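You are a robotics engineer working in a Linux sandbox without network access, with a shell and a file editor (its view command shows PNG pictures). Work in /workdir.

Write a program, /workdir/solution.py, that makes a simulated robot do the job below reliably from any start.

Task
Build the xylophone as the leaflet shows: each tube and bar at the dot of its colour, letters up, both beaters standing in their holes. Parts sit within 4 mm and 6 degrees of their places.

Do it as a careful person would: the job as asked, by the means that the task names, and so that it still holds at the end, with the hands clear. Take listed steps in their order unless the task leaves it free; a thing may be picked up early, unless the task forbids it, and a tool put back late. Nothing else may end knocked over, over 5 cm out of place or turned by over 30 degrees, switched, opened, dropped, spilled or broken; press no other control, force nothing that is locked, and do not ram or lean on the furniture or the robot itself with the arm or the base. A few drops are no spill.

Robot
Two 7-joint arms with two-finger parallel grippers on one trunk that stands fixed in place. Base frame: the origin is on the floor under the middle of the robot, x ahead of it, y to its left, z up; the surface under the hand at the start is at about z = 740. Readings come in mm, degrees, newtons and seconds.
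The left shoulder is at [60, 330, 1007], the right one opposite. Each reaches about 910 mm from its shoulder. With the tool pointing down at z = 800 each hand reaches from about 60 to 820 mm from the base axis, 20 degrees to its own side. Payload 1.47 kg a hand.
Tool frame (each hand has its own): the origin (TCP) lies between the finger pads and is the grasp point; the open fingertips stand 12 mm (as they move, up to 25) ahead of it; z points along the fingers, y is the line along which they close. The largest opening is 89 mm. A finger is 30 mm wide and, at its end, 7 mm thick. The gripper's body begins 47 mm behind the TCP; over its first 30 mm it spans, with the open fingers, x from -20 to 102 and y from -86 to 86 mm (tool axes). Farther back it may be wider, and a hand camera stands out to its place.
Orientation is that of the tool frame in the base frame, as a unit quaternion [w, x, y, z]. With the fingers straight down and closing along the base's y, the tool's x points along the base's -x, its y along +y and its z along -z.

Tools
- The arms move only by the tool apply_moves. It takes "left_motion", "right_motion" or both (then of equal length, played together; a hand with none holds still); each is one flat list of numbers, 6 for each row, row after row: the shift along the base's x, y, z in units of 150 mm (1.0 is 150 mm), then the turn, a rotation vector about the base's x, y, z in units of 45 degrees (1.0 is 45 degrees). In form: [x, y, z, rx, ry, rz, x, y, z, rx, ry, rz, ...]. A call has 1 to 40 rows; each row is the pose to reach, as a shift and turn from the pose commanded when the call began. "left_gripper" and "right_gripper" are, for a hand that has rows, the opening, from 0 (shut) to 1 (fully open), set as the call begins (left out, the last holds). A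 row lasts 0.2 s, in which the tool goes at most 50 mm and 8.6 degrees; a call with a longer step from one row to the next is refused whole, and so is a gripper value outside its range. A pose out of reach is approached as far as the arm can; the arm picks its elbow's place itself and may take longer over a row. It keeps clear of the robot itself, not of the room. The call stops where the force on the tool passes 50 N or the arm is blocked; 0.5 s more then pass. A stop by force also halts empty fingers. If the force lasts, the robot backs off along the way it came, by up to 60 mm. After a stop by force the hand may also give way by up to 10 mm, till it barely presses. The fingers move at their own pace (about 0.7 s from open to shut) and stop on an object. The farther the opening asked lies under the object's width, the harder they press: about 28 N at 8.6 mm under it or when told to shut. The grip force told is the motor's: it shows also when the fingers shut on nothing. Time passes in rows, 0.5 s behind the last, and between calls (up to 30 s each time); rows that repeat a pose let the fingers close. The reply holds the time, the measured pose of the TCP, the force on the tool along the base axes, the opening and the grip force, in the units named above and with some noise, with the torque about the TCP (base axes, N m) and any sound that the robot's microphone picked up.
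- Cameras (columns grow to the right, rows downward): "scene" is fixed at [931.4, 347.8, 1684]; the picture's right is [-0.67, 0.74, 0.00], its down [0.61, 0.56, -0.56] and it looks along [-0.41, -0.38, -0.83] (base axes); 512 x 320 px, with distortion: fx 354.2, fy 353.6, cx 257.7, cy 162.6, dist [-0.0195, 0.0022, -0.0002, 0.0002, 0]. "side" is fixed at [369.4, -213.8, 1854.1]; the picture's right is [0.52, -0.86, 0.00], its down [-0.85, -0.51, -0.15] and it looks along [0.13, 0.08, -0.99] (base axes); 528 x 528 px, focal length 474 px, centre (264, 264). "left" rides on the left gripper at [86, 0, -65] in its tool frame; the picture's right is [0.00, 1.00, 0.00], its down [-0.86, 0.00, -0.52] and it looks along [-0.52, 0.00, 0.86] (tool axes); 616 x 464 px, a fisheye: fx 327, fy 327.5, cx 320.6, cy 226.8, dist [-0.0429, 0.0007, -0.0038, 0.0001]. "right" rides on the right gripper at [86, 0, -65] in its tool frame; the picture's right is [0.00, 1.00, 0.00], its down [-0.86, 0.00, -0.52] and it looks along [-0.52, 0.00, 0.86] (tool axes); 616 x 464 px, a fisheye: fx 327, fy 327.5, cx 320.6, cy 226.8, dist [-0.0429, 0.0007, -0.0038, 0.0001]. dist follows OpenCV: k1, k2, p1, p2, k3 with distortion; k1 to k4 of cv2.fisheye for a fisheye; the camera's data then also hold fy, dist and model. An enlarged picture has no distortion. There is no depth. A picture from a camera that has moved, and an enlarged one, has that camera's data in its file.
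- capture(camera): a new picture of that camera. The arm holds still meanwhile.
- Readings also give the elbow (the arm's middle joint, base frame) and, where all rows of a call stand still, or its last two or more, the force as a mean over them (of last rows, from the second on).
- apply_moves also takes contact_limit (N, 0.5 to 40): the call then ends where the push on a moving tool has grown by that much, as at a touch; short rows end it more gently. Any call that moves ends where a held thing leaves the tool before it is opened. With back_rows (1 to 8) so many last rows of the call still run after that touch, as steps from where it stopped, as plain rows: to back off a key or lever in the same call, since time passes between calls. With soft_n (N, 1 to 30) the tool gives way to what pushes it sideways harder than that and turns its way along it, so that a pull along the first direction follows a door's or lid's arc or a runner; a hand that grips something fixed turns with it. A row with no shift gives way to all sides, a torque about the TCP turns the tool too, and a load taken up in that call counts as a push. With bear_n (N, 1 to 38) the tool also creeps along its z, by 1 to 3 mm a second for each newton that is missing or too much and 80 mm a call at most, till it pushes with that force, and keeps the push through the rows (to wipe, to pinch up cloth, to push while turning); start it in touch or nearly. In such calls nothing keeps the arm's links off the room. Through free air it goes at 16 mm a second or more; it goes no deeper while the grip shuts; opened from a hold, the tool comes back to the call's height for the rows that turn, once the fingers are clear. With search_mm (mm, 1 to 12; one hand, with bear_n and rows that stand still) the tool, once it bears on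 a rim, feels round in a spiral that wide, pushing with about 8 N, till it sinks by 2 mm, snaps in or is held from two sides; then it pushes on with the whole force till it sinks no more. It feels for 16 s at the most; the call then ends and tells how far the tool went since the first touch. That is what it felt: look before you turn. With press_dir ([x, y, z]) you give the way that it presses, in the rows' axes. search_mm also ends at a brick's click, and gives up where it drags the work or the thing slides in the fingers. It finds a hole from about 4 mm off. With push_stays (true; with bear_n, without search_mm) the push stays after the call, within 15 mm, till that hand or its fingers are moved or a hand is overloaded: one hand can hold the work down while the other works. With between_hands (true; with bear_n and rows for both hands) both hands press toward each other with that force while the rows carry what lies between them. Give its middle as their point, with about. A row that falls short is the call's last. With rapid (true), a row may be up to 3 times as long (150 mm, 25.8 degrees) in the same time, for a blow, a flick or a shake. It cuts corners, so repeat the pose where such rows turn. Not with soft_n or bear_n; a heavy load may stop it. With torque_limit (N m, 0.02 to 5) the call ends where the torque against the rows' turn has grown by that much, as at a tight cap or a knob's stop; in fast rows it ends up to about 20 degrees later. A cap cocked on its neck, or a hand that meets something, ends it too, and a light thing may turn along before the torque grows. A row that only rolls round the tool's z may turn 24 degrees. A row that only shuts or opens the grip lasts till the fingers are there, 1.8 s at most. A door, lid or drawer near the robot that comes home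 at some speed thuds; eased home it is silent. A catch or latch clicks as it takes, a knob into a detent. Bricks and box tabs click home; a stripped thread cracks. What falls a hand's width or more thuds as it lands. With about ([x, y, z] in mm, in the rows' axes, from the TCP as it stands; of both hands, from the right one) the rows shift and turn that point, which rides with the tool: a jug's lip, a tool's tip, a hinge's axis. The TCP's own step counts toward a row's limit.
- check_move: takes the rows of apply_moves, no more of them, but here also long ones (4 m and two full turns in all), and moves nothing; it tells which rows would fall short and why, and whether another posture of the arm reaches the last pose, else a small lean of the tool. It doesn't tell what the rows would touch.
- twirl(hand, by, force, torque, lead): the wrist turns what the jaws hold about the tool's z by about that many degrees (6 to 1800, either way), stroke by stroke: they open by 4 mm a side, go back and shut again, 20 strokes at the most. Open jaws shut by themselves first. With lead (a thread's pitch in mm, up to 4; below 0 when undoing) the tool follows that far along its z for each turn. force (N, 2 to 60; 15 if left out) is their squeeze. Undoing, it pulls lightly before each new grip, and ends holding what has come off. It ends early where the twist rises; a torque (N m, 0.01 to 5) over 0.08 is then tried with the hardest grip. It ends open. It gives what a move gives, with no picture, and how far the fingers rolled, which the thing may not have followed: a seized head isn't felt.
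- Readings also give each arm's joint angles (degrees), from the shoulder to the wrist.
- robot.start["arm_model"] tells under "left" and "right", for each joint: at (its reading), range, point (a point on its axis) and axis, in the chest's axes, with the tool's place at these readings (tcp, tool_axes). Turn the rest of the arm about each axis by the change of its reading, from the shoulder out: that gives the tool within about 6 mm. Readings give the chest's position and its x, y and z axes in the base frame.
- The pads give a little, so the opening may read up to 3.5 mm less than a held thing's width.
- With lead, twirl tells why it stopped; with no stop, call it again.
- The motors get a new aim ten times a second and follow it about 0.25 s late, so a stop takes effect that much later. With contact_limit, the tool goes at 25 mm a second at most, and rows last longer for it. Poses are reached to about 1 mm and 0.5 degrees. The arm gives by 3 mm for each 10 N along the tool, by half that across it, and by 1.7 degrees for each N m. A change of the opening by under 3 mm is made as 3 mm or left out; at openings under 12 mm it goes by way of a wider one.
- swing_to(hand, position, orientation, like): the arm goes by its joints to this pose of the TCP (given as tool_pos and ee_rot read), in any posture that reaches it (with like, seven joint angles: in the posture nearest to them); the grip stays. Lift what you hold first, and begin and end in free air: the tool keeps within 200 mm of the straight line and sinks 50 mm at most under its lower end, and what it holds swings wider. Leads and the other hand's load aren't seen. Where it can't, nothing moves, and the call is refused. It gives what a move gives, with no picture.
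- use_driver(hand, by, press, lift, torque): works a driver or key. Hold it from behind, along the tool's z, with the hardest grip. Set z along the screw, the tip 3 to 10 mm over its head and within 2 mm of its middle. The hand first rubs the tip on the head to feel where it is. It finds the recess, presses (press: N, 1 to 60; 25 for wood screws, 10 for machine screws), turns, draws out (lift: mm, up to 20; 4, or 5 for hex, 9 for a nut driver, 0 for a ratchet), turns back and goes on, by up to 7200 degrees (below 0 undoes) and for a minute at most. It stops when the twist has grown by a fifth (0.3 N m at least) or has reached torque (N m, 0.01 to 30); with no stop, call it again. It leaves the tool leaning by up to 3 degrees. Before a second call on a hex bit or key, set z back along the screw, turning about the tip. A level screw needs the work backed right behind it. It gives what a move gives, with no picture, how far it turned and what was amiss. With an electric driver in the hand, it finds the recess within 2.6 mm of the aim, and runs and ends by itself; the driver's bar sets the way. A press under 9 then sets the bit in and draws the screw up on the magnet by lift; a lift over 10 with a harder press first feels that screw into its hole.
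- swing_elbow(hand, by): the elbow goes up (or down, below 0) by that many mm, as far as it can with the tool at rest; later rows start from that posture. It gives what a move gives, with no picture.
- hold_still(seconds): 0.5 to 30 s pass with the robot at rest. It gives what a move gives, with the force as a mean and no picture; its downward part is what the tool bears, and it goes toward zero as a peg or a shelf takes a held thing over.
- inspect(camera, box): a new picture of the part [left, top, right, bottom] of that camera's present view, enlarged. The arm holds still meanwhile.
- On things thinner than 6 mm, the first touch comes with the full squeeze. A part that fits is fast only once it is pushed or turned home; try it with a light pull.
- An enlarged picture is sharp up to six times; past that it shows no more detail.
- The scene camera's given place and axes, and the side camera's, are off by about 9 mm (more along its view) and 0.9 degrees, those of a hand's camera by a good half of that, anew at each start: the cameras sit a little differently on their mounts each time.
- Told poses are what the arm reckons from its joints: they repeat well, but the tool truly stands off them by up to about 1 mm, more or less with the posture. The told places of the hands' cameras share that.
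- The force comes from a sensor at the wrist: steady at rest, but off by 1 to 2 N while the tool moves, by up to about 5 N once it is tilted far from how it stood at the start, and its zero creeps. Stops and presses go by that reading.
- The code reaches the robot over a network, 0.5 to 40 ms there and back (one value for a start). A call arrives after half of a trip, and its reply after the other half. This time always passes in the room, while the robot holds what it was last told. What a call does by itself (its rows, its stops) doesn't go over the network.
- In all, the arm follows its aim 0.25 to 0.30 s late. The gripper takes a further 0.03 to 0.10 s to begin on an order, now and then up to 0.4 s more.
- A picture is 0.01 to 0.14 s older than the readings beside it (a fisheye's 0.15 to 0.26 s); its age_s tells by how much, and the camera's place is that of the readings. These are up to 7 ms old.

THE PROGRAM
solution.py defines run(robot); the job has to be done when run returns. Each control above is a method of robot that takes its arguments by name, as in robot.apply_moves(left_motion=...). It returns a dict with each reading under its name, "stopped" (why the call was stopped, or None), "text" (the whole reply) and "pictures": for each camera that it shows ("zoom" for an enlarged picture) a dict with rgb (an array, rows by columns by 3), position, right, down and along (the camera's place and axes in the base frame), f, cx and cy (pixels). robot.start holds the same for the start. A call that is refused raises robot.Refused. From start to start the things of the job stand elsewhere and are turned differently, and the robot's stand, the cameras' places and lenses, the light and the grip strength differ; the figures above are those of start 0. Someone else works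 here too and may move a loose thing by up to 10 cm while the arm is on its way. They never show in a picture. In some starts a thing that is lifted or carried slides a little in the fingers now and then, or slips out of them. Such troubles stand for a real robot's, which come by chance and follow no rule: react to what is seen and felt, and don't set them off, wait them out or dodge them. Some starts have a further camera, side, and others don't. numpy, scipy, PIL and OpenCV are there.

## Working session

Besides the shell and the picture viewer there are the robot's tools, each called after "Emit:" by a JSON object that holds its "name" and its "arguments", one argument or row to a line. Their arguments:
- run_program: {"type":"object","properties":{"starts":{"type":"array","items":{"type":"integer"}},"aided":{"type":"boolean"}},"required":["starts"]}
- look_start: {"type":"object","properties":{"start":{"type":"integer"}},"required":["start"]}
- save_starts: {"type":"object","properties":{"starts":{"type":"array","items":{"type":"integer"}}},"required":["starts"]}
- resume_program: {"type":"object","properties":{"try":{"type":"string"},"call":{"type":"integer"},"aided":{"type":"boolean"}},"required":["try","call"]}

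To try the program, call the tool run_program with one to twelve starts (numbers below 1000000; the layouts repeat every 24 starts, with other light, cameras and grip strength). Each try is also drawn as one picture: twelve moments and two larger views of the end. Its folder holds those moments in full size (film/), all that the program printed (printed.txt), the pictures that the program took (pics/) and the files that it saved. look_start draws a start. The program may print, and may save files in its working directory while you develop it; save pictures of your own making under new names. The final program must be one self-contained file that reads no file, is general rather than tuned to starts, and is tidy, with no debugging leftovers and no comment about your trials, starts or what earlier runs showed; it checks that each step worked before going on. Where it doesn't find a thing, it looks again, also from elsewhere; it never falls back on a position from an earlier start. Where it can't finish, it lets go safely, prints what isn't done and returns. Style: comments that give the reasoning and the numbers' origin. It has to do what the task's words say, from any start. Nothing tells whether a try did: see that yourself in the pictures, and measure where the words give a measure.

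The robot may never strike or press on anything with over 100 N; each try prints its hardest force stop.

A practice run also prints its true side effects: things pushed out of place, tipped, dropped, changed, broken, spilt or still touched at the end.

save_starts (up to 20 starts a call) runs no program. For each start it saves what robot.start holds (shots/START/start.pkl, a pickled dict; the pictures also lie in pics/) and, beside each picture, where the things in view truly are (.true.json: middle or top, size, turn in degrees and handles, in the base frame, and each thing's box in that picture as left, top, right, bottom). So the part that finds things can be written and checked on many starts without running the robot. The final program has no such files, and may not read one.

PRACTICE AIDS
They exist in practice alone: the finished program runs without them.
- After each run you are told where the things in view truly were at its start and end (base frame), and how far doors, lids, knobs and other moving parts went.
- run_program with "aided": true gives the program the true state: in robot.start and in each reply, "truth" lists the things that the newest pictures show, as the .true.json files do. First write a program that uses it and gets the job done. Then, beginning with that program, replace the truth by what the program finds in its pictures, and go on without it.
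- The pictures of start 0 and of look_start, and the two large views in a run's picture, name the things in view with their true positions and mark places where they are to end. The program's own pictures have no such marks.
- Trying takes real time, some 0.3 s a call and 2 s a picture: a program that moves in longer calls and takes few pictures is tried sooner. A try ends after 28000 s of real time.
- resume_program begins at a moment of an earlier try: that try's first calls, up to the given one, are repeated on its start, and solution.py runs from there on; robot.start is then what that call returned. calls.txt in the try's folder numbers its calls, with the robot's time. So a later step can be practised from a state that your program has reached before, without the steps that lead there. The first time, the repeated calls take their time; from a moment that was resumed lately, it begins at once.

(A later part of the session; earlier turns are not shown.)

View /workdir/v/a.png

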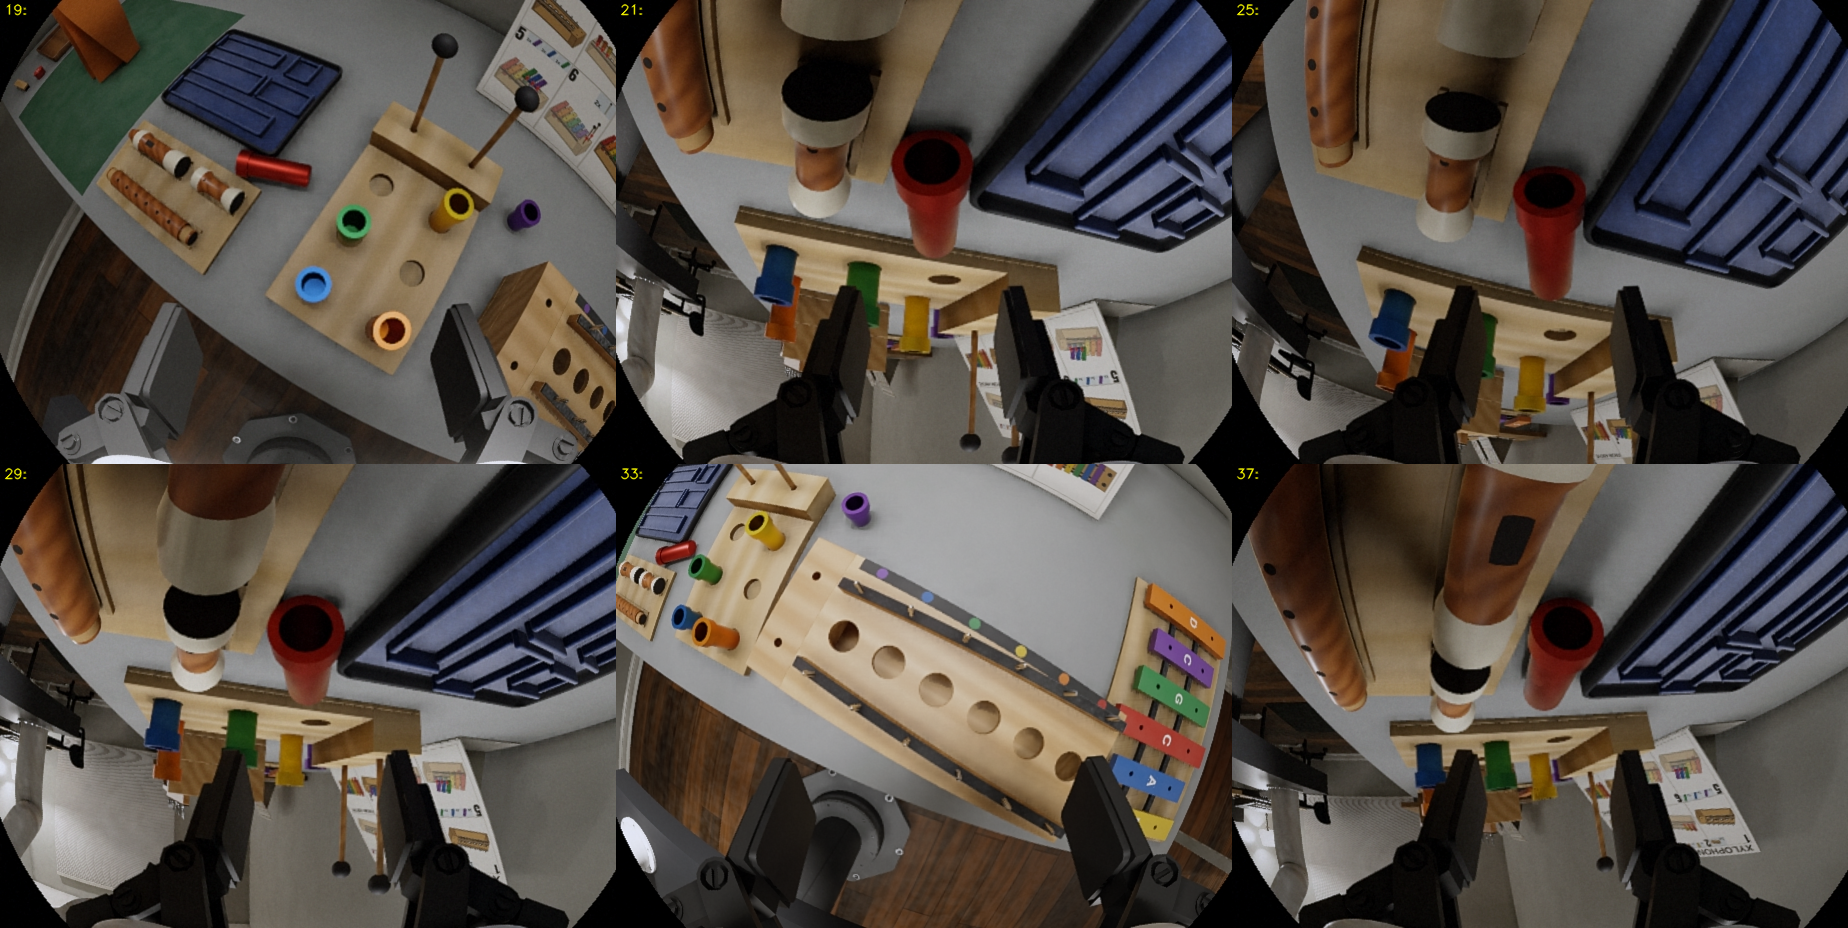

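```bash
cd /workdir; cat src/a_head.py; cat src/e_arm.py
```

```text
"""Builds the xylophone in the leaflet's order: six tubes, six bars, two beaters.

Everything is found with the two hand cameras, by fitting the known shapes of the parts to
the edges in a picture. Each camera's mount is first calibrated on the frame. For the tight
fits, the held part and the frame are measured in one and the same picture, so that errors of
the arm and of the camera's place cancel. Lengths are in mm, angles in degrees, and a pose is
a 4 x 4 matrix in the base frame unless said otherwise.
"""
import contextlib
import functools
import itertools
from collections import namedtuple

import cv2
import numpy as np
from scipy.ndimage import maximum_filter1d
from scipy.optimize import least_squares
from scipy.spatial.transform import Rotation

# ---------------------------------------------------------------- geometry

X, Y, Z = np.eye(3)
inv = np.linalg.inv
norm = np.linalg.norm


def pose(position=(0, 0, 0), axes=np.eye(3)):
    T = np.eye(4)
    T[:3, :3], T[:3, 3] = axes, position
    return T


def turn(axis, degrees):
    return pose(axes=Rotation.from_rotvec(np.multiply(axis, degrees), degrees=True).as_matrix())


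def apply(T, points):
    return np.asarray(points, float) @ T[:3, :3].T + T[:3, 3]


def unit(v):
    return v / np.maximum(norm(v, axis=-1, keepdims=True), 1e-9)


def nudge(T, d):
    """T shifted by d[:3] and turned about its own origin by d[3:], both in base axes."""
    return pose(T[:3, 3] + d[:3], turn(d[3:], 1)[:3, :3] @ T[:3, :3])


def gap(A, B):
    """The d for which nudge(A, d) is B."""
    rotation = Rotation.from_matrix(B[:3, :3] @ A[:3, :3].T)
    return np.r_[B[:3, 3] - A[:3, 3], rotation.as_rotvec(degrees=True)]


def raised(T, height):
    return pose(Z * height) @ T


def heading(v):
    return np.degrees(np.arctan2(v[1], v[0]))


def angle(a, b):
    return np.degrees(np.arccos(np.clip(unit(a) @ unit(b), -1, 1)))


def wrap(degrees):
    return (degrees + 180) % 360 - 180


def ramp(x, low, high):
    """0 at low, 1 at high, straight between."""
    return np.clip((x - low) / (high - low), 0, 1)


def grid(*axes):
    return np.stack(np.meshgrid(*axes, indexing="ij"), -1).reshape(-1, len(axes)).astype(float)


class Solid:
    """A box, or a cylinder along its z, that can be hit or can hide what lies behind it."""

    def __init__(self, T, low, high, round_=False):
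        self.T = T @ pose(np.add(low, high) / 2)
        self.half = np.abs(np.subtract(high, low)) / 2
        self.round = round_
        extent = np.abs(self.T[:3, :3]) @ self.half
        self.low, self.high = self.T[:3, 3] - extent, self.T[:3, 3] + extent

    def local(self, points):
        return (points - self.T[:3, 3]) @ self.T[:3, :3]

    def distance(self, points):
        """Below 0 for points inside."""
        x, y, z = np.tensordot(self.T[:3, :3].T, points - self.T[:3, 3], (1, -1))
        a = (np.sqrt(x * x + y * y) if self.round else np.abs(x)) - self.half[0]
        b = np.minimum(a, 0) if self.round else np.abs(y) - self.half[1]
        c = np.abs(z) - self.half[2]
        outside = np.sqrt(np.maximum(a, 0) ** 2 + np.maximum(b, 0) ** 2 + np.maximum(c, 0) ** 2)
        return outside + np.minimum(np.maximum(np.maximum(a, b), c), 0)

    def hides(self, eye, points, grow):
        """Whether the lines of sight pass through the solid, grown by so many mm."""
        start = self.local(eye)
        way = self.local(points) - start + 1e-9
        half = self.half + grow
        a, b = (-half - start) / way, (half - start) / way
        enter, leave = np.minimum(a, b), np.maximum(a, b)
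        if self.round:
            square = (way[:, :2] ** 2).sum(1)
            middle = -way[:, :2] @ start[:2] / square
            spread = middle ** 2 - (start[:2] @ start[:2] - half[0] ** 2) / square
            spread = np.sign(spread) * np.sqrt(np.abs(spread))
            enter[:, :2], leave[:, :2] = (middle - spread)[:, None], (middle + spread)[:, None]
        return np.maximum(enter.max(1), 0) < np.minimum(leave.min(1), 1)

    def surface(self, step):
        counts = np.ceil(2 * self.half / step).astype(int) + 1
        p = grid(*(np.linspace(-1, 1, n) for n in counts))
        p = p[np.abs(p).max(1) > 0.999]
        if self.round:
            flat = p[:, :2]
            p[:, :2] = unit(flat) * np.abs(flat).max(1, keepdims=True)
        return apply(self.T, p * self.half)


def cylinder(T, radius, z0, z1):
    return Solid(T, (-radius, -radius, z0), (radius, radius, z1), True)


def hidden(eye, points, solids, grow):
    out = np.zeros(len(points), bool)
    for solid in solids:
        out |= solid.hides(eye, points, grow)
    return out


def clearance(points, solids, enough=100.0):
    """The least distance from the points (last two axes) to any of the solids, up to enough."""
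    least = np.full(points.shape[:-2], float(enough))
    flat = points.reshape(-1, 3).T.copy()
    low, high = flat.min(1) - enough, flat.max(1) + enough
    for solid in solids:
        if (solid.low < high).all() and (solid.high > low).all():
            least = np.minimum(least, solid.distance(points).min(-1))
    return least

# ---------------------------------------------------------------- the hand

CAMERA = np.array([86.0, 0.0, -65.0])       # in the tool's frame
SIGHT = np.array([-0.517, 0.0, 0.856])
OPEN = 89.0


def fingertip(width):
    """How far the tips stand ahead of the TCP: they swing on 55 mm links, from 12 to 25 mm."""
    return np.sqrt(55.0 ** 2 - (width / 2 - 9) ** 2) - 30.0


def finger_solids(T, width):
    """Pad, backing plate, knuckle and outer link of both fingers, as seen from the side."""
    tip, inner = fingertip(width), width / 2
    solids = []
    for s in (1, -1):
        solids += [Solid(T, (-15, s * inner, tip - 38), (15, s * (inner + 7), tip)),
                   Solid(T, (-12, s * (inner + 7), tip - 40), (12, s * (inner + 13), tip - 7)),
                   Solid(T, (-18, s * (inner + 2), -47), (18, s * (inner + 20), tip - 38)),
                   Solid(T, (-14, s * (inner + 20), -75), (14, s * (inner + 43), tip - 50))]
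    return solids


def body_solids(T):
    """The gripper's body, the camera on its bracket and the wrist."""
    return [Solid(T, (-22, -52, -77), (22, 52, -47)), Solid(T, (-46, -56, -160), (40, 56, -77)),
            Solid(T, (40, -25, -110), (104, 25, -47)), cylinder(T, 55, -300, -160)]


def tool_axes(azimuth, tilt, lean=0.0):
    """Fingers down, camera on the azimuth's side; the fingers then tilted toward that side
    (at 31 degrees the camera looks straight down) and leaned across it."""
    return turn(Z, azimuth) @ turn(X, lean) @ turn(Y, -tilt) @ turn(X, 180)


@functools.lru_cache(None)
def hand_points(width):
    """Points all over the hand, in the tool's frame; closest on the fingers' ends."""
    fingers = finger_solids(np.eye(4), width)
    return np.vstack([*(solid.surface(step) for solid, step in zip(fingers, (4, 4, 9, 12) * 2)),
                      *(solid.surface(22) for solid in body_solids(np.eye(4)))])


def azimuth(T):
    return wrap(heading(T[:3, 1]) + 90)


def backed(T, distance):
    """The tool drawn upward along its pads, so that they don't brush what lies between them."""
    return pose(unit(Z - T[:3, 1] * T[2, 1]) * distance) @ T


class Setback(Exception):
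    """A step didn't work out."""


class Lost(Setback):
    """A part is nowhere to be seen."""


class Arm:
    """One arm with its gripper and camera."""

    # From the arm model: the last joint lies 247 mm behind the TCP and 76 mm beside the wrist;
    # upper arm and forearm measure 298 and 351 mm, and their sum is the longest stretch.
    HAND, OFFSET, UPPER, FORE = 247.0, 76.0, 298.0, 351.0
    LONGEST = UPPER + FORE - 9

    def __init__(self, robot, readings, side):
        self.robot, self.readings, self.side = robot, readings, side
        chest = pose(readings["chest position"], np.transpose(readings["chest axes"]))
        self.shoulder = apply(chest, readings["arm_model"][side]["point"][0])
        self.sign = np.sign(self.shoulder[1])
        self.home = pose((430, self.sign * 450, TABLE + 360)) @ tool_axes(0, 25)
        self.mount, self.white = np.zeros(6), None

    @property
    def tool(self):
        w, *xyz = self.readings[f"{self.side}_ee_rot"]
        axes = Rotation.from_quat([*xyz, w]).as_matrix()
        return pose(self.readings[f"{self.side}_tool_pos"], axes)

    @property
    def width(self):
        return self.readings[f"{self.side}_width"]

    @property
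    def holds(self):
        """Whether shut fingers have something between them; a beater's shaft is the thinnest."""
        return self.width > 2.5

    def wrist(self, T):
        """Where the wrist is for that pose of the tool, counted from the shoulder."""
        axis = T[:3, 2]
        last = T[:3, 3] - self.HAND * axis - self.shoulder
        return last - self.OFFSET * unit(last - axis * (last @ axis))

    def twist(self, T):
        """About the last joint's angle, which ends at 175 degrees each way."""
        return wrap(azimuth(T) - heading(T[:3, 3] - self.HAND * T[:3, 2] - self.shoulder))

    def forearm(self, T):
        """The wrist's place and the direction from it to the elbow, which is taken to be up;
        then the angles by which the hand is bent down and aside from the forearm's own axis."""
        wrist = self.wrist(T)
        stretch, out = norm(wrist), unit(wrist)
        cosine = (self.FORE ** 2 + stretch ** 2 - self.UPPER ** 2) / (2 * self.FORE * stretch)
        cosine = min(1.0, cosine)
        back = unit(Z - out * out[2]) * np.sqrt(1 - cosine ** 2) - out * cosine
        # That axis points 13 degrees lower than the line from the elbow.
        across = unit(np.cross(wrist, Z))
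        under = np.cross(across, back) * np.cos(np.radians(13)) + back * np.sin(np.radians(13))
        return self.shoulder + wrist, back, *np.degrees(np.arcsin([under, across] @ T[:3, 2]))

    def strain(self, T):
        """0 for a pose that the arm takes easily, more near its limits, infinite beyond them."""
        if T[2, 2] > -0.2:
            return np.inf
        wrist, _, down, aside = self.forearm(T)
        stretch, twist = norm(wrist - self.shoulder), abs(self.twist(T))
        if not 190 < stretch < self.LONGEST or twist > 150:
            return np.inf
        # With the hand in line with the forearm or above it, the wrist flips and loses reach.
        bend = np.hypot(down, aside) if down > 0 else abs(aside) + down / 2
        return (2 * ramp(stretch, 590, self.LONGEST) ** 2 + ramp(twist, 20, 150)
                + 8 * ramp(bend, 38, 5) ** 2)

    def flips(self, A, B):
        """Whether the hand passes above the forearm's line on its way from A to B."""
        (down_a, aside_a), (down_b, aside_b) = (self.forearm(T)[2:] for T in (A, B))
        return aside_a * aside_b < 0 and down_a + down_b < 30

    def room(self, poses, width, solids):
        """How far, up to 30 mm, the hand at these poses and the arm stay from the solids."""
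        T = poses[0]
        wrist, back, down, aside = self.forearm(T)
        wrists = [wrist]
        if down < 10 - abs(aside) / 4:      # flipped, it hangs below the last joint
            wrists.append(apply(T, -Z * self.HAND) - self.OFFSET * unit(Z - T[:3, 2] * T[2, 2]))
        hand = np.vstack([apply(P, hand_points(round(width))) for P in poses])
        # The forearm is 55 mm in radius, and the wrist's housing stands out by 80.
        return min(clearance(hand, solids, 30),
                   clearance(wrist + np.outer([70, 140], back), solids) - 55,
                   clearance(np.array(wrists), solids, 112) - 82)

    def within_reach(self, T):
        """T, drawn toward the shoulder as far as it takes."""
        for _ in range(60):
            if norm(self.wrist(T)) < self.LONGEST:
                break
            T = pose(5 * unit((self.shoulder - T[:3, 3]) * [1, 1, 0])) @ T
        return T

    def viewpoint(self, target, bearing, tilt, distance):
        """The tool's pose that aims the camera at the target; bearing 0 is from the shoulder."""
        axes = tool_axes(heading(target - self.shoulder) + bearing, tilt)
        return self.within_reach(pose(target - apply(axes, CAMERA + SIGHT * distance)) @ axes)

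    def between(self, A, B, step):
        """Rows of poses from A to B. The tool's axis takes the shortest way, and the roll about
        it the way that stays within the last joint's range."""
        shift = B[:3, 3] - A[:3, 3]
        swing = unit(np.cross(A[:3, 2], B[:3, 2])) * angle(A[:3, 2], B[:3, 2])
        expected = self.twist(A) - self.twist(B)
        roll = expected + wrap(heading((inv(turn(swing, 1) @ A) @ B)[:2, 0]) - expected)
        # A row may turn by 8.6 degrees at most.
        n = int(max(norm(shift) / step, np.hypot(norm(swing), roll) / min(7.5, step / 2))) + 1
        return [nudge(A, np.r_[shift, swing] * t) @ turn(Z, roll * t)
                for t in np.arange(1, n + 1) / n]

    def call(self, name, **arguments):
        try:
            reply = getattr(self.robot, name)(**arguments)
        except self.robot.Refused as refusal:
            raise Setback(f"the robot refused: {refusal}") from refusal
        self.readings.update(reply)
        return reply["stopped"] and reply["stopped"].split(";")[0]

    def play(self, start, path, opening=None, **options):
        rows = [gap(start, T) / [150, 150, 150, 45, 45, 45] for T in path]
        options[f"{self.side}_motion"] = np.ravel(rows).tolist()
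        if opening is not None:
            options[f"{self.side}_gripper"] = min(1.0, float(opening) / OPEN)
        return self.call("apply_moves", **options)

    def move(self, *waypoints, step=40.0, **options):
        """Goes straight from pose to pose. Returns why it was stopped, or None."""
        path = [self.tool]
        for goal in waypoints:
            if norm(gap(path[-1], goal)) > 0.01 or len(path) == 1:
                path += self.between(path[-1], goal, step)
        path += path[-1:] * 2       # the arm and its pictures lag by up to 0.55 s
        for i in range(0, len(path) - 1, 22):       # 22 rows stay below half a turn
            stopped = self.play(path[i], path[i + 1:i + 23], **options)
            if stopped:
                return stopped
        return None

    def set_fingers(self, opening):
        """Three rows leave the fingers time for a late start."""
        self.play(self.tool, [self.tool] * 3, opening)

    def swing(self, T):
        """Goes by the joints into the posture with the elbow up and the wrist bent down."""
        x, y, z, w = Rotation.from_matrix(T[:3, :3]).as_quat().tolist()
        like = [-self.sign * heading(self.wrist(T)), 0, 0, 100, 0, 90, self.sign * self.twist(T)]
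        try:
            return self.call("swing_to", hand=self.side, position=T[:3, 3].tolist(),
                             orientation=[w, x, y, z], like=[float(joint) for joint in like])
        except Setback:
            return self.move(T)

    def look(self):
        picture = self.robot.capture(camera=self.side)["pictures"][self.side]
        if self.white is None:
            self.white = white_of(picture["rgb"])
        own = finger_solids(self.tool, self.width) + body_solids(self.tool)[:1]
        return View(picture, self.mount, self.white, own)

    def enlarge(self, view, point):
        """What lies round the point in the view just taken, 3.3 times as large."""
        half, size = 92, np.array(view.rgb.shape[1::-1])
        middle = np.clip(view.project(point), half, size - half).astype(int)
        box = np.r_[middle - half, middle + half].tolist()
        reply = self.robot.inspect(camera=self.side, box=box)
        return View(reply["pictures"]["zoom"], self.mount, self.white, view.screens)
```

```bash
cd /workdir; cat src/d_parts.py
```

```text
# ---------------------------------------------------------------- the parts

def ring(radius, z, n=12):
    return arc(Z * z, radius, ANY, n)[:, :3]


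def rim(eye, radius, z, face, n):
    """The edge where a cylinder about z meets its end face, which looks up (1) or down (-1)."""
    edges = arc(Z * z, radius, PAINT_ENDS, n)
    to_eye = eye - edges[:, :3]
    wall_seen, face_seen = (to_eye * edges[:, 6:9]).sum(1) > 0, to_eye[:, 2] * face > 0
    edges[wall_seen & face_seen, 9] = ANY
    edges[wall_seen != face_seen, 8] = face
    return edges[wall_seen | face_seen]


# A way to hold a part: its pose in the tool's frame, the distance of the pads, and a cost.
Grip = namedtuple("Grip", "T span cost")


def pinch(point, attitude, bearing, tilt, depth, span, cost):
    """A grip on that point of a part that lies turned by attitude.

    The pads' lowest corner goes so deep below the point, which stays 8 mm from their side.
    """
    x, a = -np.clip(tilt / 4, -7, 7), np.radians(abs(tilt))
    z = fingertip(span) - (depth - (15 - abs(x)) * np.sin(a)) / np.cos(a)
    T = pose((x, 0, z)) @ inv(tool_axes(bearing, tilt)) @ attitude @ pose(-point)
    return Grip(T, span, cost)


class Part:
    """What tubes, bars and beaters have in common.

    T is the pose last seen, None if unknown; the part's z points up when it is built in. Its
    leads are the points that enter first, and travel is the way from there to its place.
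    """

    spins = range(0, 360, 15)       # turns about its z that change nothing
    skews = [0]                     # how askew the hand may come; the closing fingers then turn it
    leanings = [turn(Y, a) for a in (68, 110, 45, 135, 14)]     # how it may lie against things
    floor = TABLE + 3               # between the table and the boards on it
    comes = 1                       # in how many of its attitudes it may be laid out
    lift = 30.0                     # takes it clear of what it stands in
    leeway = [(0, np.eye(4))]       # the leans with which it may go in, and their costs
    play = [3, 1, 3, 0.7, 3, 0.7]   # how it may sit off in the fingers, in the tool's axes
    entered = 8.0                   # so far in without a touch, it has found its hole or pins
    clearance = 0.75                # to each side, between its leads and the frame
    # From where it enters to where it is first measured, clear of the pins if the frame has moved.
    lookout = Z * 50

    def __init__(self, slot, name, last_seen):
        self.slot, self.name, self.last_seen = slot, name, np.array(last_seen, float)
        self.T, self.seated = None, False
        self.missed = []            # the tool's poses at which it couldn't be taken or put
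        self.fumbles = 0            # how often in a row it couldn't be taken
        self.stood = []             # where it has been and couldn't be taken to its place from

    def lose(self, where):
        self.T, self.last_seen = None, where[:2]

    def points(self, T):
        return np.vstack([solid.surface(8) for solid in self.solids(T)])

    def resting(self, attitude, level):
        """Its pose, turned so, with its middle over x = y = 0 and its lowest point on the level."""
        T = attitude @ pose(-self.middle)
        return raised(T, level - self.points(T)[:, 2].min())

    def rests(self):
        """How it can rest on the table, the way in which it comes first."""
        return [self.resting(attitude, self.floor) for attitude in self.attitudes]

    def odd_rests(self):
        """Where else a fall can leave it: in a hole, on the frame or on other parts, leaning."""
        levels = (DECK, DECK + Frame.RAIL_TOP, DECK + Frame.PIN_TOP, TABLE + 35)
        return [raised(np.eye(4), DECK + self.place[2, 3]),
                *(self.resting(A, level) for level in levels for A in self.attitudes),
                *(self.resting(A, level) for level in (self.floor, DECK) for A in self.leanings)]

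    def yaws(self, rest, step):
        return np.arange(0, self.spins[1] if abs(rest[2, 2]) > 0.999 else 360, step)

    def template(self, rest):
        """Its stuff where it shows from above, and none of it round about."""
        on, off = self.outline(rest)
        return [(self.stuff, apply(rest, on), 1.0), (self.stuff, apply(rest, off), -0.7)]

    def in_sight(self, view, T, screens):
        """The share of its edges that the picture can show."""
        return view.sees(apply(T, self.edges(apply(inv(T), view.eye))[:, :3]), screens).mean()

    def likeness(self, view, T, screens):
        """How much its upper side looks like its stuff. Its walls reflect what lies round it."""
        upper = apply(T, self.outline(T)[0])
        shares = {c: view.share(c, upper, screens) for c in {*COLOURS, self.stuff}}
        # In the shade, yellow is half orange; so other paints count only half.
        return shares.pop(self.stuff) - max(shares.values()) / 2

    def right_way(self, view, T, screens):
        """The pose, put right where the shape alone leaves it open."""
        return T

    def judge(self, view, guess, screens):
        """Fits it near the guess. Returns a mark from 0 to 1 and the pose."""
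        def stands(T, lean):
            return len(self.spins) > 2 and abs(T[2, 2]) > np.cos(np.radians(lean))

        def plumb_fit(T):
            plumb = pose(T[:3, 3]) @ turn(X, 0 if T[2, 2] > 0 else 180)
            return Fit(view, self, plumb, [10, 10, 3, 0.3, 0.3, 1], 5, screens)

        # A picture hardly tells how a round part leans, but one that stands is nearly always plumb.
        if stands(guess, 4):
            fit = plumb_fit(guess)
        else:
            fit = Fit(view, self, guess, [8] * 6, 5, screens)
            if 0.3 < fit.support < 0.9:
                fit = max(fit, Fit(view, self, fit.T, [8] * 6, 5, screens), key=lambda f: f.support)
            if stands(fit.T, 16) and (plumb := plumb_fit(fit.T)).support > fit.support - 0.15:
                fit = plumb
        mark = (fit.support * ramp(self.likeness(view, fit.T, screens), 0, 0.25)
                * ramp(self.in_sight(view, fit.T, screens), 0.2, 0.6))
        # Where it was seen before, clear edges are enough: glare or the fingers may hide the paint.
        unmoved = guess is self.T and norm(gap(guess, fit.T)[:3]) < 10
        if unmoved and fit.support > 0.82 and fit.count > 40:
            mark = fit.support
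        # The distance is what a picture tells worst, and nothing lies below the table's top.
        sight = view.eye - apply(fit.T, self.middle)
        sunk = max(0, TABLE - self.points(fit.T)[:, 2].min())
        return (mark * ramp(sunk, 30, 12),
                self.right_way(view, pose(sight * sunk / sight[2]) @ fit.T, screens))

    def shake(self, view, mark, T, screens):
        """A fit may settle in a wrong attitude; so it is begun anew from all round."""
        while 0.2 < mark < 0.88:
            away = unit(apply(T, self.middle) - view.eye)
            turns = [np.eye(4), *(turn(axis, a) for axis in (X, Y) for a in (13, -13, 27, -27))]
            guesses = [pose(away * d) @ T @ pose(self.middle) @ A @ pose(-self.middle)
                       for A in turns for d in (8, -6)]
            best = max((self.judge(view, guess, screens) for guess in guesses), key=lambda s: s[0])
            if best[0] < mark + 0.05:
                break
            mark, T = best
        return mark, T

    def sightings(self, view, rest, centre, radius, screens):
        """Marks and poses of what looks most like it, resting that way near the centre."""
        yaws = self.yaws(rest, 15 if rest[2, 2] > 0.9 and len(self.spins) > 2 else 6)
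        spots = scan(view, self.template(rest), centre, radius, yaws, 2.5, 5, screens[:1])
        return [self.judge(view, pose((x, y, 0)) @ turn(Z, yaw) @ rest, screens)
                for score, x, y, yaw in spots if score > 0.2]

    def sits(self, view, place, screens):
        """Whether it is seen in its place, and the right way up.

        Level and so low, it can only be in its hole or on its pins, whose play is under 2 mm.
        """
        fit = Fit(view, self, place, [4, 4, 4, 3, 3, 3], 6, screens)
        off = gap(place, self.right_way(view, fit.T, screens))
        level_and_low = norm(off[3:]) < 4.5 and abs(off[2]) < 4.5
        return fit.support > 0.65 and norm(off[:2]) < 8 and level_and_low


class Tube(Part):
    """Origin: the middle of its open top. It hangs in its hole by the collar."""

    LENGTHS = (86.0, 77.0, 68.0, 57.0, 51.0, 43.0)
    COLLAR, COLLAR_HEIGHT, BODY, BORE = 16.5, 13.5, 13.25, 11.4     # radii, but for the height
    BOTTOM = 2.0

    def __init__(self, slot):
        super().__init__(slot, f"{COLOURS[slot]} tube", (560, 250))
        self.length = self.LENGTHS[slot]
        self.paint = self.stuff = COLOURS[slot]
        self.middle = -Z * self.length / 2
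        self.place = pose((Frame.SLOT_X[slot], 0, self.COLLAR_HEIGHT))
        self.travel = self.length - self.COLLAR_HEIGHT
        self.leads = np.array([[0, 0, -self.length]])
        lying = turn(Y, 90 + np.degrees((self.BODY - self.COLLAR) / self.travel))
        self.attitudes = [np.eye(4), lying, turn(X, 180)]
        # Costs and attitudes in which it may be set down for a new grip, which comes from +x.
        self.stands = [(0, np.eye(4)), (10, lying)]

    def solids(self, T):
        return [cylinder(T, self.COLLAR, -self.COLLAR_HEIGHT, 0),
                cylinder(T, self.BODY, -self.length, -self.COLLAR_HEIGHT)]

    def edges(self, eye):
        floor = arc(Z * (self.BOTTOM - self.length), self.BORE, STARK, 36)
        mouth = eye + (floor[:, :3] - eye) * eye[2] / (eye[2] - floor[:, 2:3])
        floor = floor[(norm(mouth, axis=1) < self.BORE - 1.2) & (eye[2] > 0)]
        edges = [rim(eye, self.COLLAR, 0, 1, 48),
                 flanks(eye, self.COLLAR, -self.COLLAR_HEIGHT, 0, PAINT_ENDS)]
        if eye[2] > 0.15 * norm(eye):
            edges.append(arc(0 * Z, self.BORE, BRIGHTER, 36))
        # Where the floor shows through the mouth, it tells best how the tube leans: the outer
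        # wall is then seen at a graze, and mirrors what lies behind it.
        if len(floor) < 8:
            edges += [rim(eye, self.BODY, -self.length, -1, 48),
                      flanks(eye, self.BODY, -self.length, -self.COLLAR_HEIGHT, PAINT_ENDS, 2.5)]
        edges = np.vstack(edges)
        behind = hidden(eye, edges[:, :3] + edges[:, 6:9] * 0.5, self.solids(np.eye(4)), -0.1)
        return np.vstack([edges[~behind], floor])

    def outline(self, rest):
        if rest[2, 2] > 0.85:
            return ring(14, 0), np.vstack([ring(21, 0), ring(5, 0, 4)])
        if rest[2, 2] < -0.85:
            return np.vstack([ring(9, -self.length), ring(14, -7)]), ring(22, -self.length)
        z, up = np.linspace(-self.length + 4, -4, 6), turn(Z, heading(rest[2]))
        return (apply(up, np.vstack([grid([10], [-8, 0, 8], z), grid([8], [-13, 13], [-4, -9])])),
                apply(up, np.vstack([grid([0], [-21, 21], z), grid([0], [-17, 17], z[:2]),
                                     grid([0], [-8, 0, 8], [7, -self.length - 7])])))

    def grips(self):
        collar, span = -Z * self.COLLAR_HEIGHT / 2, 2 * self.COLLAR
        # Standing, by the collar at the pads' ends, so that the fingers clear the rails.
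        # Next to a wall it goes off the pads' middle, so that they don't stand out beyond it.
        tilts = ((33, 14, 0), (41, 14, 0.3), (24, 13, 0.6), (48, 15, 1), (10, 12, 1.5),
                 (31, 20, 3), (0, 14, 3), (-7, 14, 3.5), (-15, 14, 4))      # with depths and costs
        grips = [Grip(pose((x, 0, z + x * np.tan(np.radians(tilt)))) @ inv(tool_axes(0, tilt)),
                      span, cost + abs(x) / 2) for x in (0, 5, -5) for tilt, z, cost in tilts]
        grips += [pinch(collar, turn(Y, 90), bearing, tilt, depth, span, cost + (11 - depth) / 2)
                  for bearing, tilt, cost in LYING for depth in (11, 7)]
        # By its foot, upended or with the collar in a corner; or end to end, along a wall.
        foot, width = Z * (6 - self.length), 2 * self.BODY
        grips += [pinch(foot, turn(X, 180), 0, tilt, 11, width, 5) for tilt in (55, 65, -33)]
        grips += [pinch(foot + Z * up, turn(Y, 90), bearing, tilt, 7, width, cost + 3)
                  for bearing, tilt, cost in LYING[5:] for up in (8, 0)]
        return grips + [pinch(self.middle, turn(Y, 90), bearing, 15, 9, self.length, 7)
                        for bearing in (90, -90) if self.length < OPEN - 8]


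# Bearings, tilts and costs of grips on a round part that lies with its top toward +x. Standing
# it up is a quarter turn: the hand leans to one side first, as far as the camera's bracket lets
# it, and ends leaning to the other. The last four only serve to turn it round on the table.
LYING = ((0, -35, 2), (0, -29, 2.3), (0, -20, 3.5), (180, 55, 3), (180, 63, 3.3),
         (0, 31, 4), (180, 31, 4), (0, 5, 4.5), (180, 5, 4.5))


class Bar(Part):
    """Origin: the middle of the face with the letter; y runs along the bar."""

    LENGTHS = (190.0, 179.0, 169.0, 155.0, 147.0, 134.0)
    WIDTH, THICK, HOLE = 32.0, 14.0, 3.6
    spins = (0, 180)
    skews = (0, 15, -15, 25, -25, 35, -35)      # so the hand's tilt gains reach across the bar
    attitudes = [np.eye(4), turn(Y, 24), turn(Y, 90)]
    leanings = [turn(X, pitch) @ turn(Y, roll) for pitch, roll in
                ((18, 0), (0, 55), (38, 0), (15, 30), (15, -30), (60, 0), (25, 90))]
    # Flat; rolled or steep, to topple on its back when let go; or letter down, to be turned round.
    stands = [(0, np.eye(4)), (8, turn(Y, 45)), (8, turn(Y, -45)),
              *((pitch / 4, turn(X, pitch)) for pitch in (52, 62, 72)),
              (25, turn(Z, 90) @ turn(Y, 180))]
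    floor = TABLE + 8               # the rack's rails are 13 mm high
    comes = 2
    travel = Frame.PIN_TOP - Frame.RAIL_TOP
    leeway = [(0, np.eye(4)), (3, turn(Y, 7)), (3, turn(Y, -7))]
    play = [3, 1.5, 3, 4, 4, 4]
    clearance = 1.6

    def __init__(self, slot):
        super().__init__(slot, f"{COLOURS[slot]} bar", (620, -300))
        self.length = self.LENGTHS[slot]
        self.paint = self.stuff = COLOURS[slot]
        self.place = pose((Frame.SLOT_X[slot], 0, Frame.RAIL_TOP + self.THICK))
        self.leads = grid([0], Frame.PIN_Y[slot] * np.array([1, -1]), [-self.THICK])
        self.middle = -Z * self.THICK / 2
        self.half = np.array([self.WIDTH, self.length, self.THICK]) / 2
        self.lookout = Z * self.length / 2      # clear of the pins even if it has swung down

    def solids(self, T):
        return [Solid(T, self.middle - self.half, self.middle + self.half)]

    def edges(self, eye):
        faces = [s * axis for axis in (X, Y, Z) for s in (1, -1)]
        # How wide each face looks, in mm. The far edge of a mere sliver can't be told apart.
        shown = [(unit(eye - self.middle - n * self.half) @ n)
                 * (self.WIDTH if n[2] else self.THICK) for n in faces]
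        edges = []
        for (a, wide_a), (b, wide_b) in itertools.combinations(zip(faces, shown), 2):
            if a @ b == 0 and max(wide_a, wide_b) > 4:
                corner, along = self.middle + (a + b) * self.half, np.cross(a, b) * self.half
                if min(wide_a, wide_b) > 0:
                    outward, look = (b if wide_a > wide_b else a), ANY
                else:
                    outward, look = a + b, PAINT_ENDS
                edges.append(line(corner - along * 0.95, corner + along * 0.95, outward, look,
                                  4 if along[1] else 2.5))
        for z, wide in ((0, shown[4]), (-self.THICK, shown[5])):
            if wide > 8:
                edges += [arc((0, y, z), self.HOLE, BRIGHTER, 14) for y in self.leads[:, 1]]
        return np.vstack(edges)

    def outline(self, rest):
        y = np.array([-0.46, -0.36, -0.17, 0.17, 0.36, 0.46]) * self.length
        ends = np.array([-1, 1]) * (self.length / 2 + 8)
        if abs(rest[2, 2]) > 0.5 * abs(rest[2, 0]):
            z = [0 if rest[2, 2] > 0 else -self.THICK]
            return (grid([-11, 11], y, z),
                    np.vstack([grid([-24, 24], y, z), grid([-10, 0, 10], ends, z)]))
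        x = [np.sign(rest[2, 0]) * self.WIDTH / 2]      # it lies on its narrow side
        return (grid(x, y, [-4, -10]),
                np.vstack([grid(x, y, [8, -22]), grid(x, ends, [-4, -7, -10])]))

    def right_way(self, view, T, screens):
        """Its shape is the same either way up; only the white letter tells."""
        over = T @ pose(2 * self.middle) @ turn(Y, 180)
        facing, other = (T, over) if apply(inv(T), view.eye)[2] > self.middle[2] else (over, T)
        patch = apply(facing, grid(np.arange(-8, 9), np.arange(-7, 8), [0]))
        grazing = angle(view.eye - facing[:3, 3], facing[:3, 2]) > 62
        if grazing or not view.sees(patch, screens).all():
            return T
        pale = np.sqrt(view.sample("rgb", view.project(patch).reshape(17, 15, 2))).min(2)
        # Thin pale strokes: a letter gives 0.11 and more, plain paint 0.06 at most.
        strokes = np.percentile(cv2.morphologyEx(pale, cv2.MORPH_TOPHAT, np.ones((7, 7))), 90)
        if strokes > 0.08:
            return facing
        return other if strokes < 0.05 and np.median(pale) < 0.85 else T     # unless glare hides it

    def grip(self, side, along, tilt, lean, depth, cost):
        """Across the bar, from the side that a turn about its length brings up, and tilted along
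        it. At no lean the fingers' lowest corner goes so deep below that side."""
        top = turn(Y, side)
        height, width = np.abs(top[:3, 2]) @ self.half, 2 * np.abs(top[:3, 0]) @ self.half
        sine, cosine = np.sin(np.radians(tilt)), np.cos(np.radians(tilt))
        hand = (pose(self.middle + Y * along) @ top @ turn(Z, 90) @ turn(X, lean)
                @ pose((-14 * sine, 0, height - depth + 15 * sine + fingertip(width) * cosine))
                @ tool_axes(0, tilt))
        bite = depth - width / 2 * np.sin(np.radians(abs(lean)))       # of the higher finger
        cost += (abs(tilt - 31) / 30 + abs(lean) / 6 + abs(along) / 40
                 + 3 * ramp(bite, 14, 2) + 20 * ramp(bite, 5, 2) ** 2)
        return Grip(inv(hand), 2 * np.abs(hand[:3, 1]) @ self.half, cost)

    def grips(self):
        # A lean gains reach or suits a bar that lies rolled; the pads then pinch two opposite
        # edges, and friction holds them. One that lies letter down is taken steeply by an end.
        end, product = self.length / 2 - 20, itertools.product
        ways = [*product([0], (0, -25, 25), (31, 44, 54, 16, 0),
                         (0, 6, -6, 11, -11, 16, -16, 20, -20), (14, 11, 8), [0]),
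                *product([0], (0, -25, 25), (31, 50), (19, -19, 27, -27, 35, -35), (19, 16), [1]),
                *product([0], (end, -end), (31, 50, 5), (0, 14, -14), (11, 8), [1]),
                *product([90, -90], (0, end, -end), (31, 50, 5), (0, 20, -20), [13], [4]),
                *product([180], [-end], (64, 56, 48), [0], [11], [1]),
                *product([180], (0, end, -end), (31, 50, 5), (0, 14, -14), [11], [3])]
        return [self.grip(*way) for way in ways]


class Beater(Part):
    """Origin: the middle of its ball."""

    BALL, SHAFT, length = 11.8, 3.5, 173.0          # two radii, and from the origin to the tip
    attitudes = [np.eye(4), turn(Y, 87.2)]
    stands = [((87 - lean) / 2, turn(Y, lean)) for lean in (87.2, 72, 57)]
    travel = Frame.SOCKET_DEPTH
    lift = 50.0
    entered = 17.0      # on the deck, its tip skids and its ball gives way before the force tells
    middle = 0 * Z
    paint, stuff = "wood", "dark"

    def __init__(self, slot, board):
        super().__init__(slot, f"beater {slot + 1}", (690, 280))
        self.board = board
        socket = Frame.SOCKETS[slot]
        self.place = pose(socket + Z * (self.length - self.travel))
        self.leads = np.array([[0, 0, -self.length]])
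        # Its tip hardly shows against the deck, but well against the purple bar, beside the letter.
        self.lookout = np.array([Frame.SLOT_X[5], socket[1] * 0.6, 54]) - socket
        self.ball, self.shaft = Shape(self.ball_edges, None), Shape(self.shaft_edges, None)
        self.tip = Shape(self.tip_edges, self.paint)

    def solids(self, T):
        return [cylinder(T, self.BALL, -8, 8), cylinder(T, 9, -self.BALL, self.BALL),
                cylinder(T, self.SHAFT, -self.length, -self.BALL)]

    def ball_edges(self, eye):
        seen = min(self.BALL / norm(eye), 0.9)
        circle = arc(Z * self.BALL * seen, self.BALL * np.sqrt(1 - seen ** 2), BRIGHTER, 40)
        return placed_edges(turn(Z, heading(eye)) @ turn(Y, angle(Z, eye)), circle)

    def shaft_edges(self, eye, top=-BALL, step=6):
        edges = flanks(eye, self.SHAFT, -self.length, top, ANY, step)
        return edges[norm(np.cross(unit(edges[:, :3] - eye), eye), axis=1) > 1.1 * self.BALL]

    def tip_edges(self, eye):
        """The shaft gets as many samples as its round end, or a hole could pass for the tip."""
        end = arc(-Z * self.length, self.SHAFT, PAINT_ENDS, 30, heading(eye), 150)
        end[:, 8] = -1
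        lower = self.shaft_edges(eye, -130, 3)
        return np.vstack([end, lower]) if len(lower) else lower        # or the ball hides it

    def edges(self, eye):
        return np.vstack([self.ball_edges(eye), self.shaft_edges(eye)])

    def outline(self, rest):
        level = pose(axes=rest[:3, :3].T)
        return apply(level, np.vstack([ring(9, 0), ring(4, 0, 4)])), apply(level, ring(17, 0))

    def judge(self, view, guess, screens):
        # It can only stand in a hole, which keeps it plumb and hides its end.
        if guess[2, 2] > 0.8:
            guess = guess if guess[2, 2] > 0.999 else pose(guess[:3, 3])
            screens = [*screens, cylinder(guess, 20, -self.length - 10, self.travel - self.length)]
        mark, T = super().judge(view, guess, screens)
        # Any two lines could pass for the shaft, so the ball has to be there too.
        ball = Fit(view, self.ball, T, [1] * 6, 1, screens)
        # Lying, its shadow makes the ball look larger, and so up to 12 mm higher, than it is.
        level = self.board.level(T[:3, 3])
        if abs(T[2, 2]) < 0.25 and T[2, 3] < level + 26:
            sight = (T[:3, 3] - view.eye) / (T[2, 3] - view.eye[2])
            lying = turn(Z, heading(T[:3, 2])) @ self.attitudes[1]
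            guess = pose(T[:3, 3] + sight * (level + self.BALL - T[2, 3])) @ lying
            T = Fit(view, self, guess, [4, 4, 0.3, 0.3, 0.3, 4], 3, screens).T
        # It can't stand on its ball, which would roll away.
        return mark * ramp(ball.support * ball.count, 8, 20) * (T[2, 2] > -0.8), T

    def sightings(self, view, rest, centre, radius, screens):
        """First the ball, then the direction in which a strip of wood leads away from it."""
        sightings = []
        balls = scan(view, self.template(rest), centre, radius, [0], 2.5, 5, screens[:1])
        for score, x, y, _ in balls:
            ball = Fit(view, self.ball, pose((x, y, 0)) @ rest, [10] * 6, 5, screens)
            if score < 0.2 or ball.support < 0.6:
                continue
            start = raised(rest, ball.T[2, 3] - rest[2, 3])
            shaft, beside = (apply(start, grid([0], y, np.arange(-20, -self.length, -12)))
                             for y in ([0], [-10, 10]))
            layers = [("wood", shaft, 1), ("wood", beside, -0.5), ("uneven", shaft, 0.5),
                      ("uneven", beside, -0.5)]
            x, y = ball.T[:2, 3]
            yaws = [0] if rest[2, 2] > 0.99 else [
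                way[-1] for way in scan(view, layers, (x, y), 0, np.arange(0, 360, 1.5), 2, 3)]
            sightings += [self.judge(view, pose((x, y, 0)) @ turn(Z, yaw) @ start, screens)
                          for yaw in yaws]
        return sightings

    def sits(self, view, place, screens):
        """It can't stand there but in its hole, whose play lets the ball stray by 5 mm."""
        ball = Fit(view, self.ball, place, [6, 6, 3, 1, 1, 1], 7, screens)
        off = gap(place, ball.T)
        return ball.support > 0.6 and norm(off[:2]) < 9 and abs(off[2]) < 5

    def grips(self):
        # By the ball. Held upright at tilts of 36 to 58 degrees, it would hide its tip.
        span = 2 * self.BALL
        grips = [Grip(pose(Z * 12) @ inv(tool_axes(0, tilt)), span, cost)
                 for tilt, cost in ((15, 0), (24, 0.3), (31, 1.5))]
        # Lying, also by the shaft; far down it only to turn it round, as the ball blocks the view.
        for down, depth, extra in ((0, 9, 0), (0, 6, 1.5), (0, 3, 6), (45, 7, 2), (45, 2.5, 5),
                                   (90, 5, 4), (90, 2, 7), (125, 3.5, 7)):
            width = 2 * self.SHAFT if down else span
            grips += [pinch(-Z * down, turn(Y, 90), bearing, tilt, depth, width, cost + extra)
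                      for bearing, tilt, cost in LYING[1 if down < 90 else 5:]]
        return grips
```

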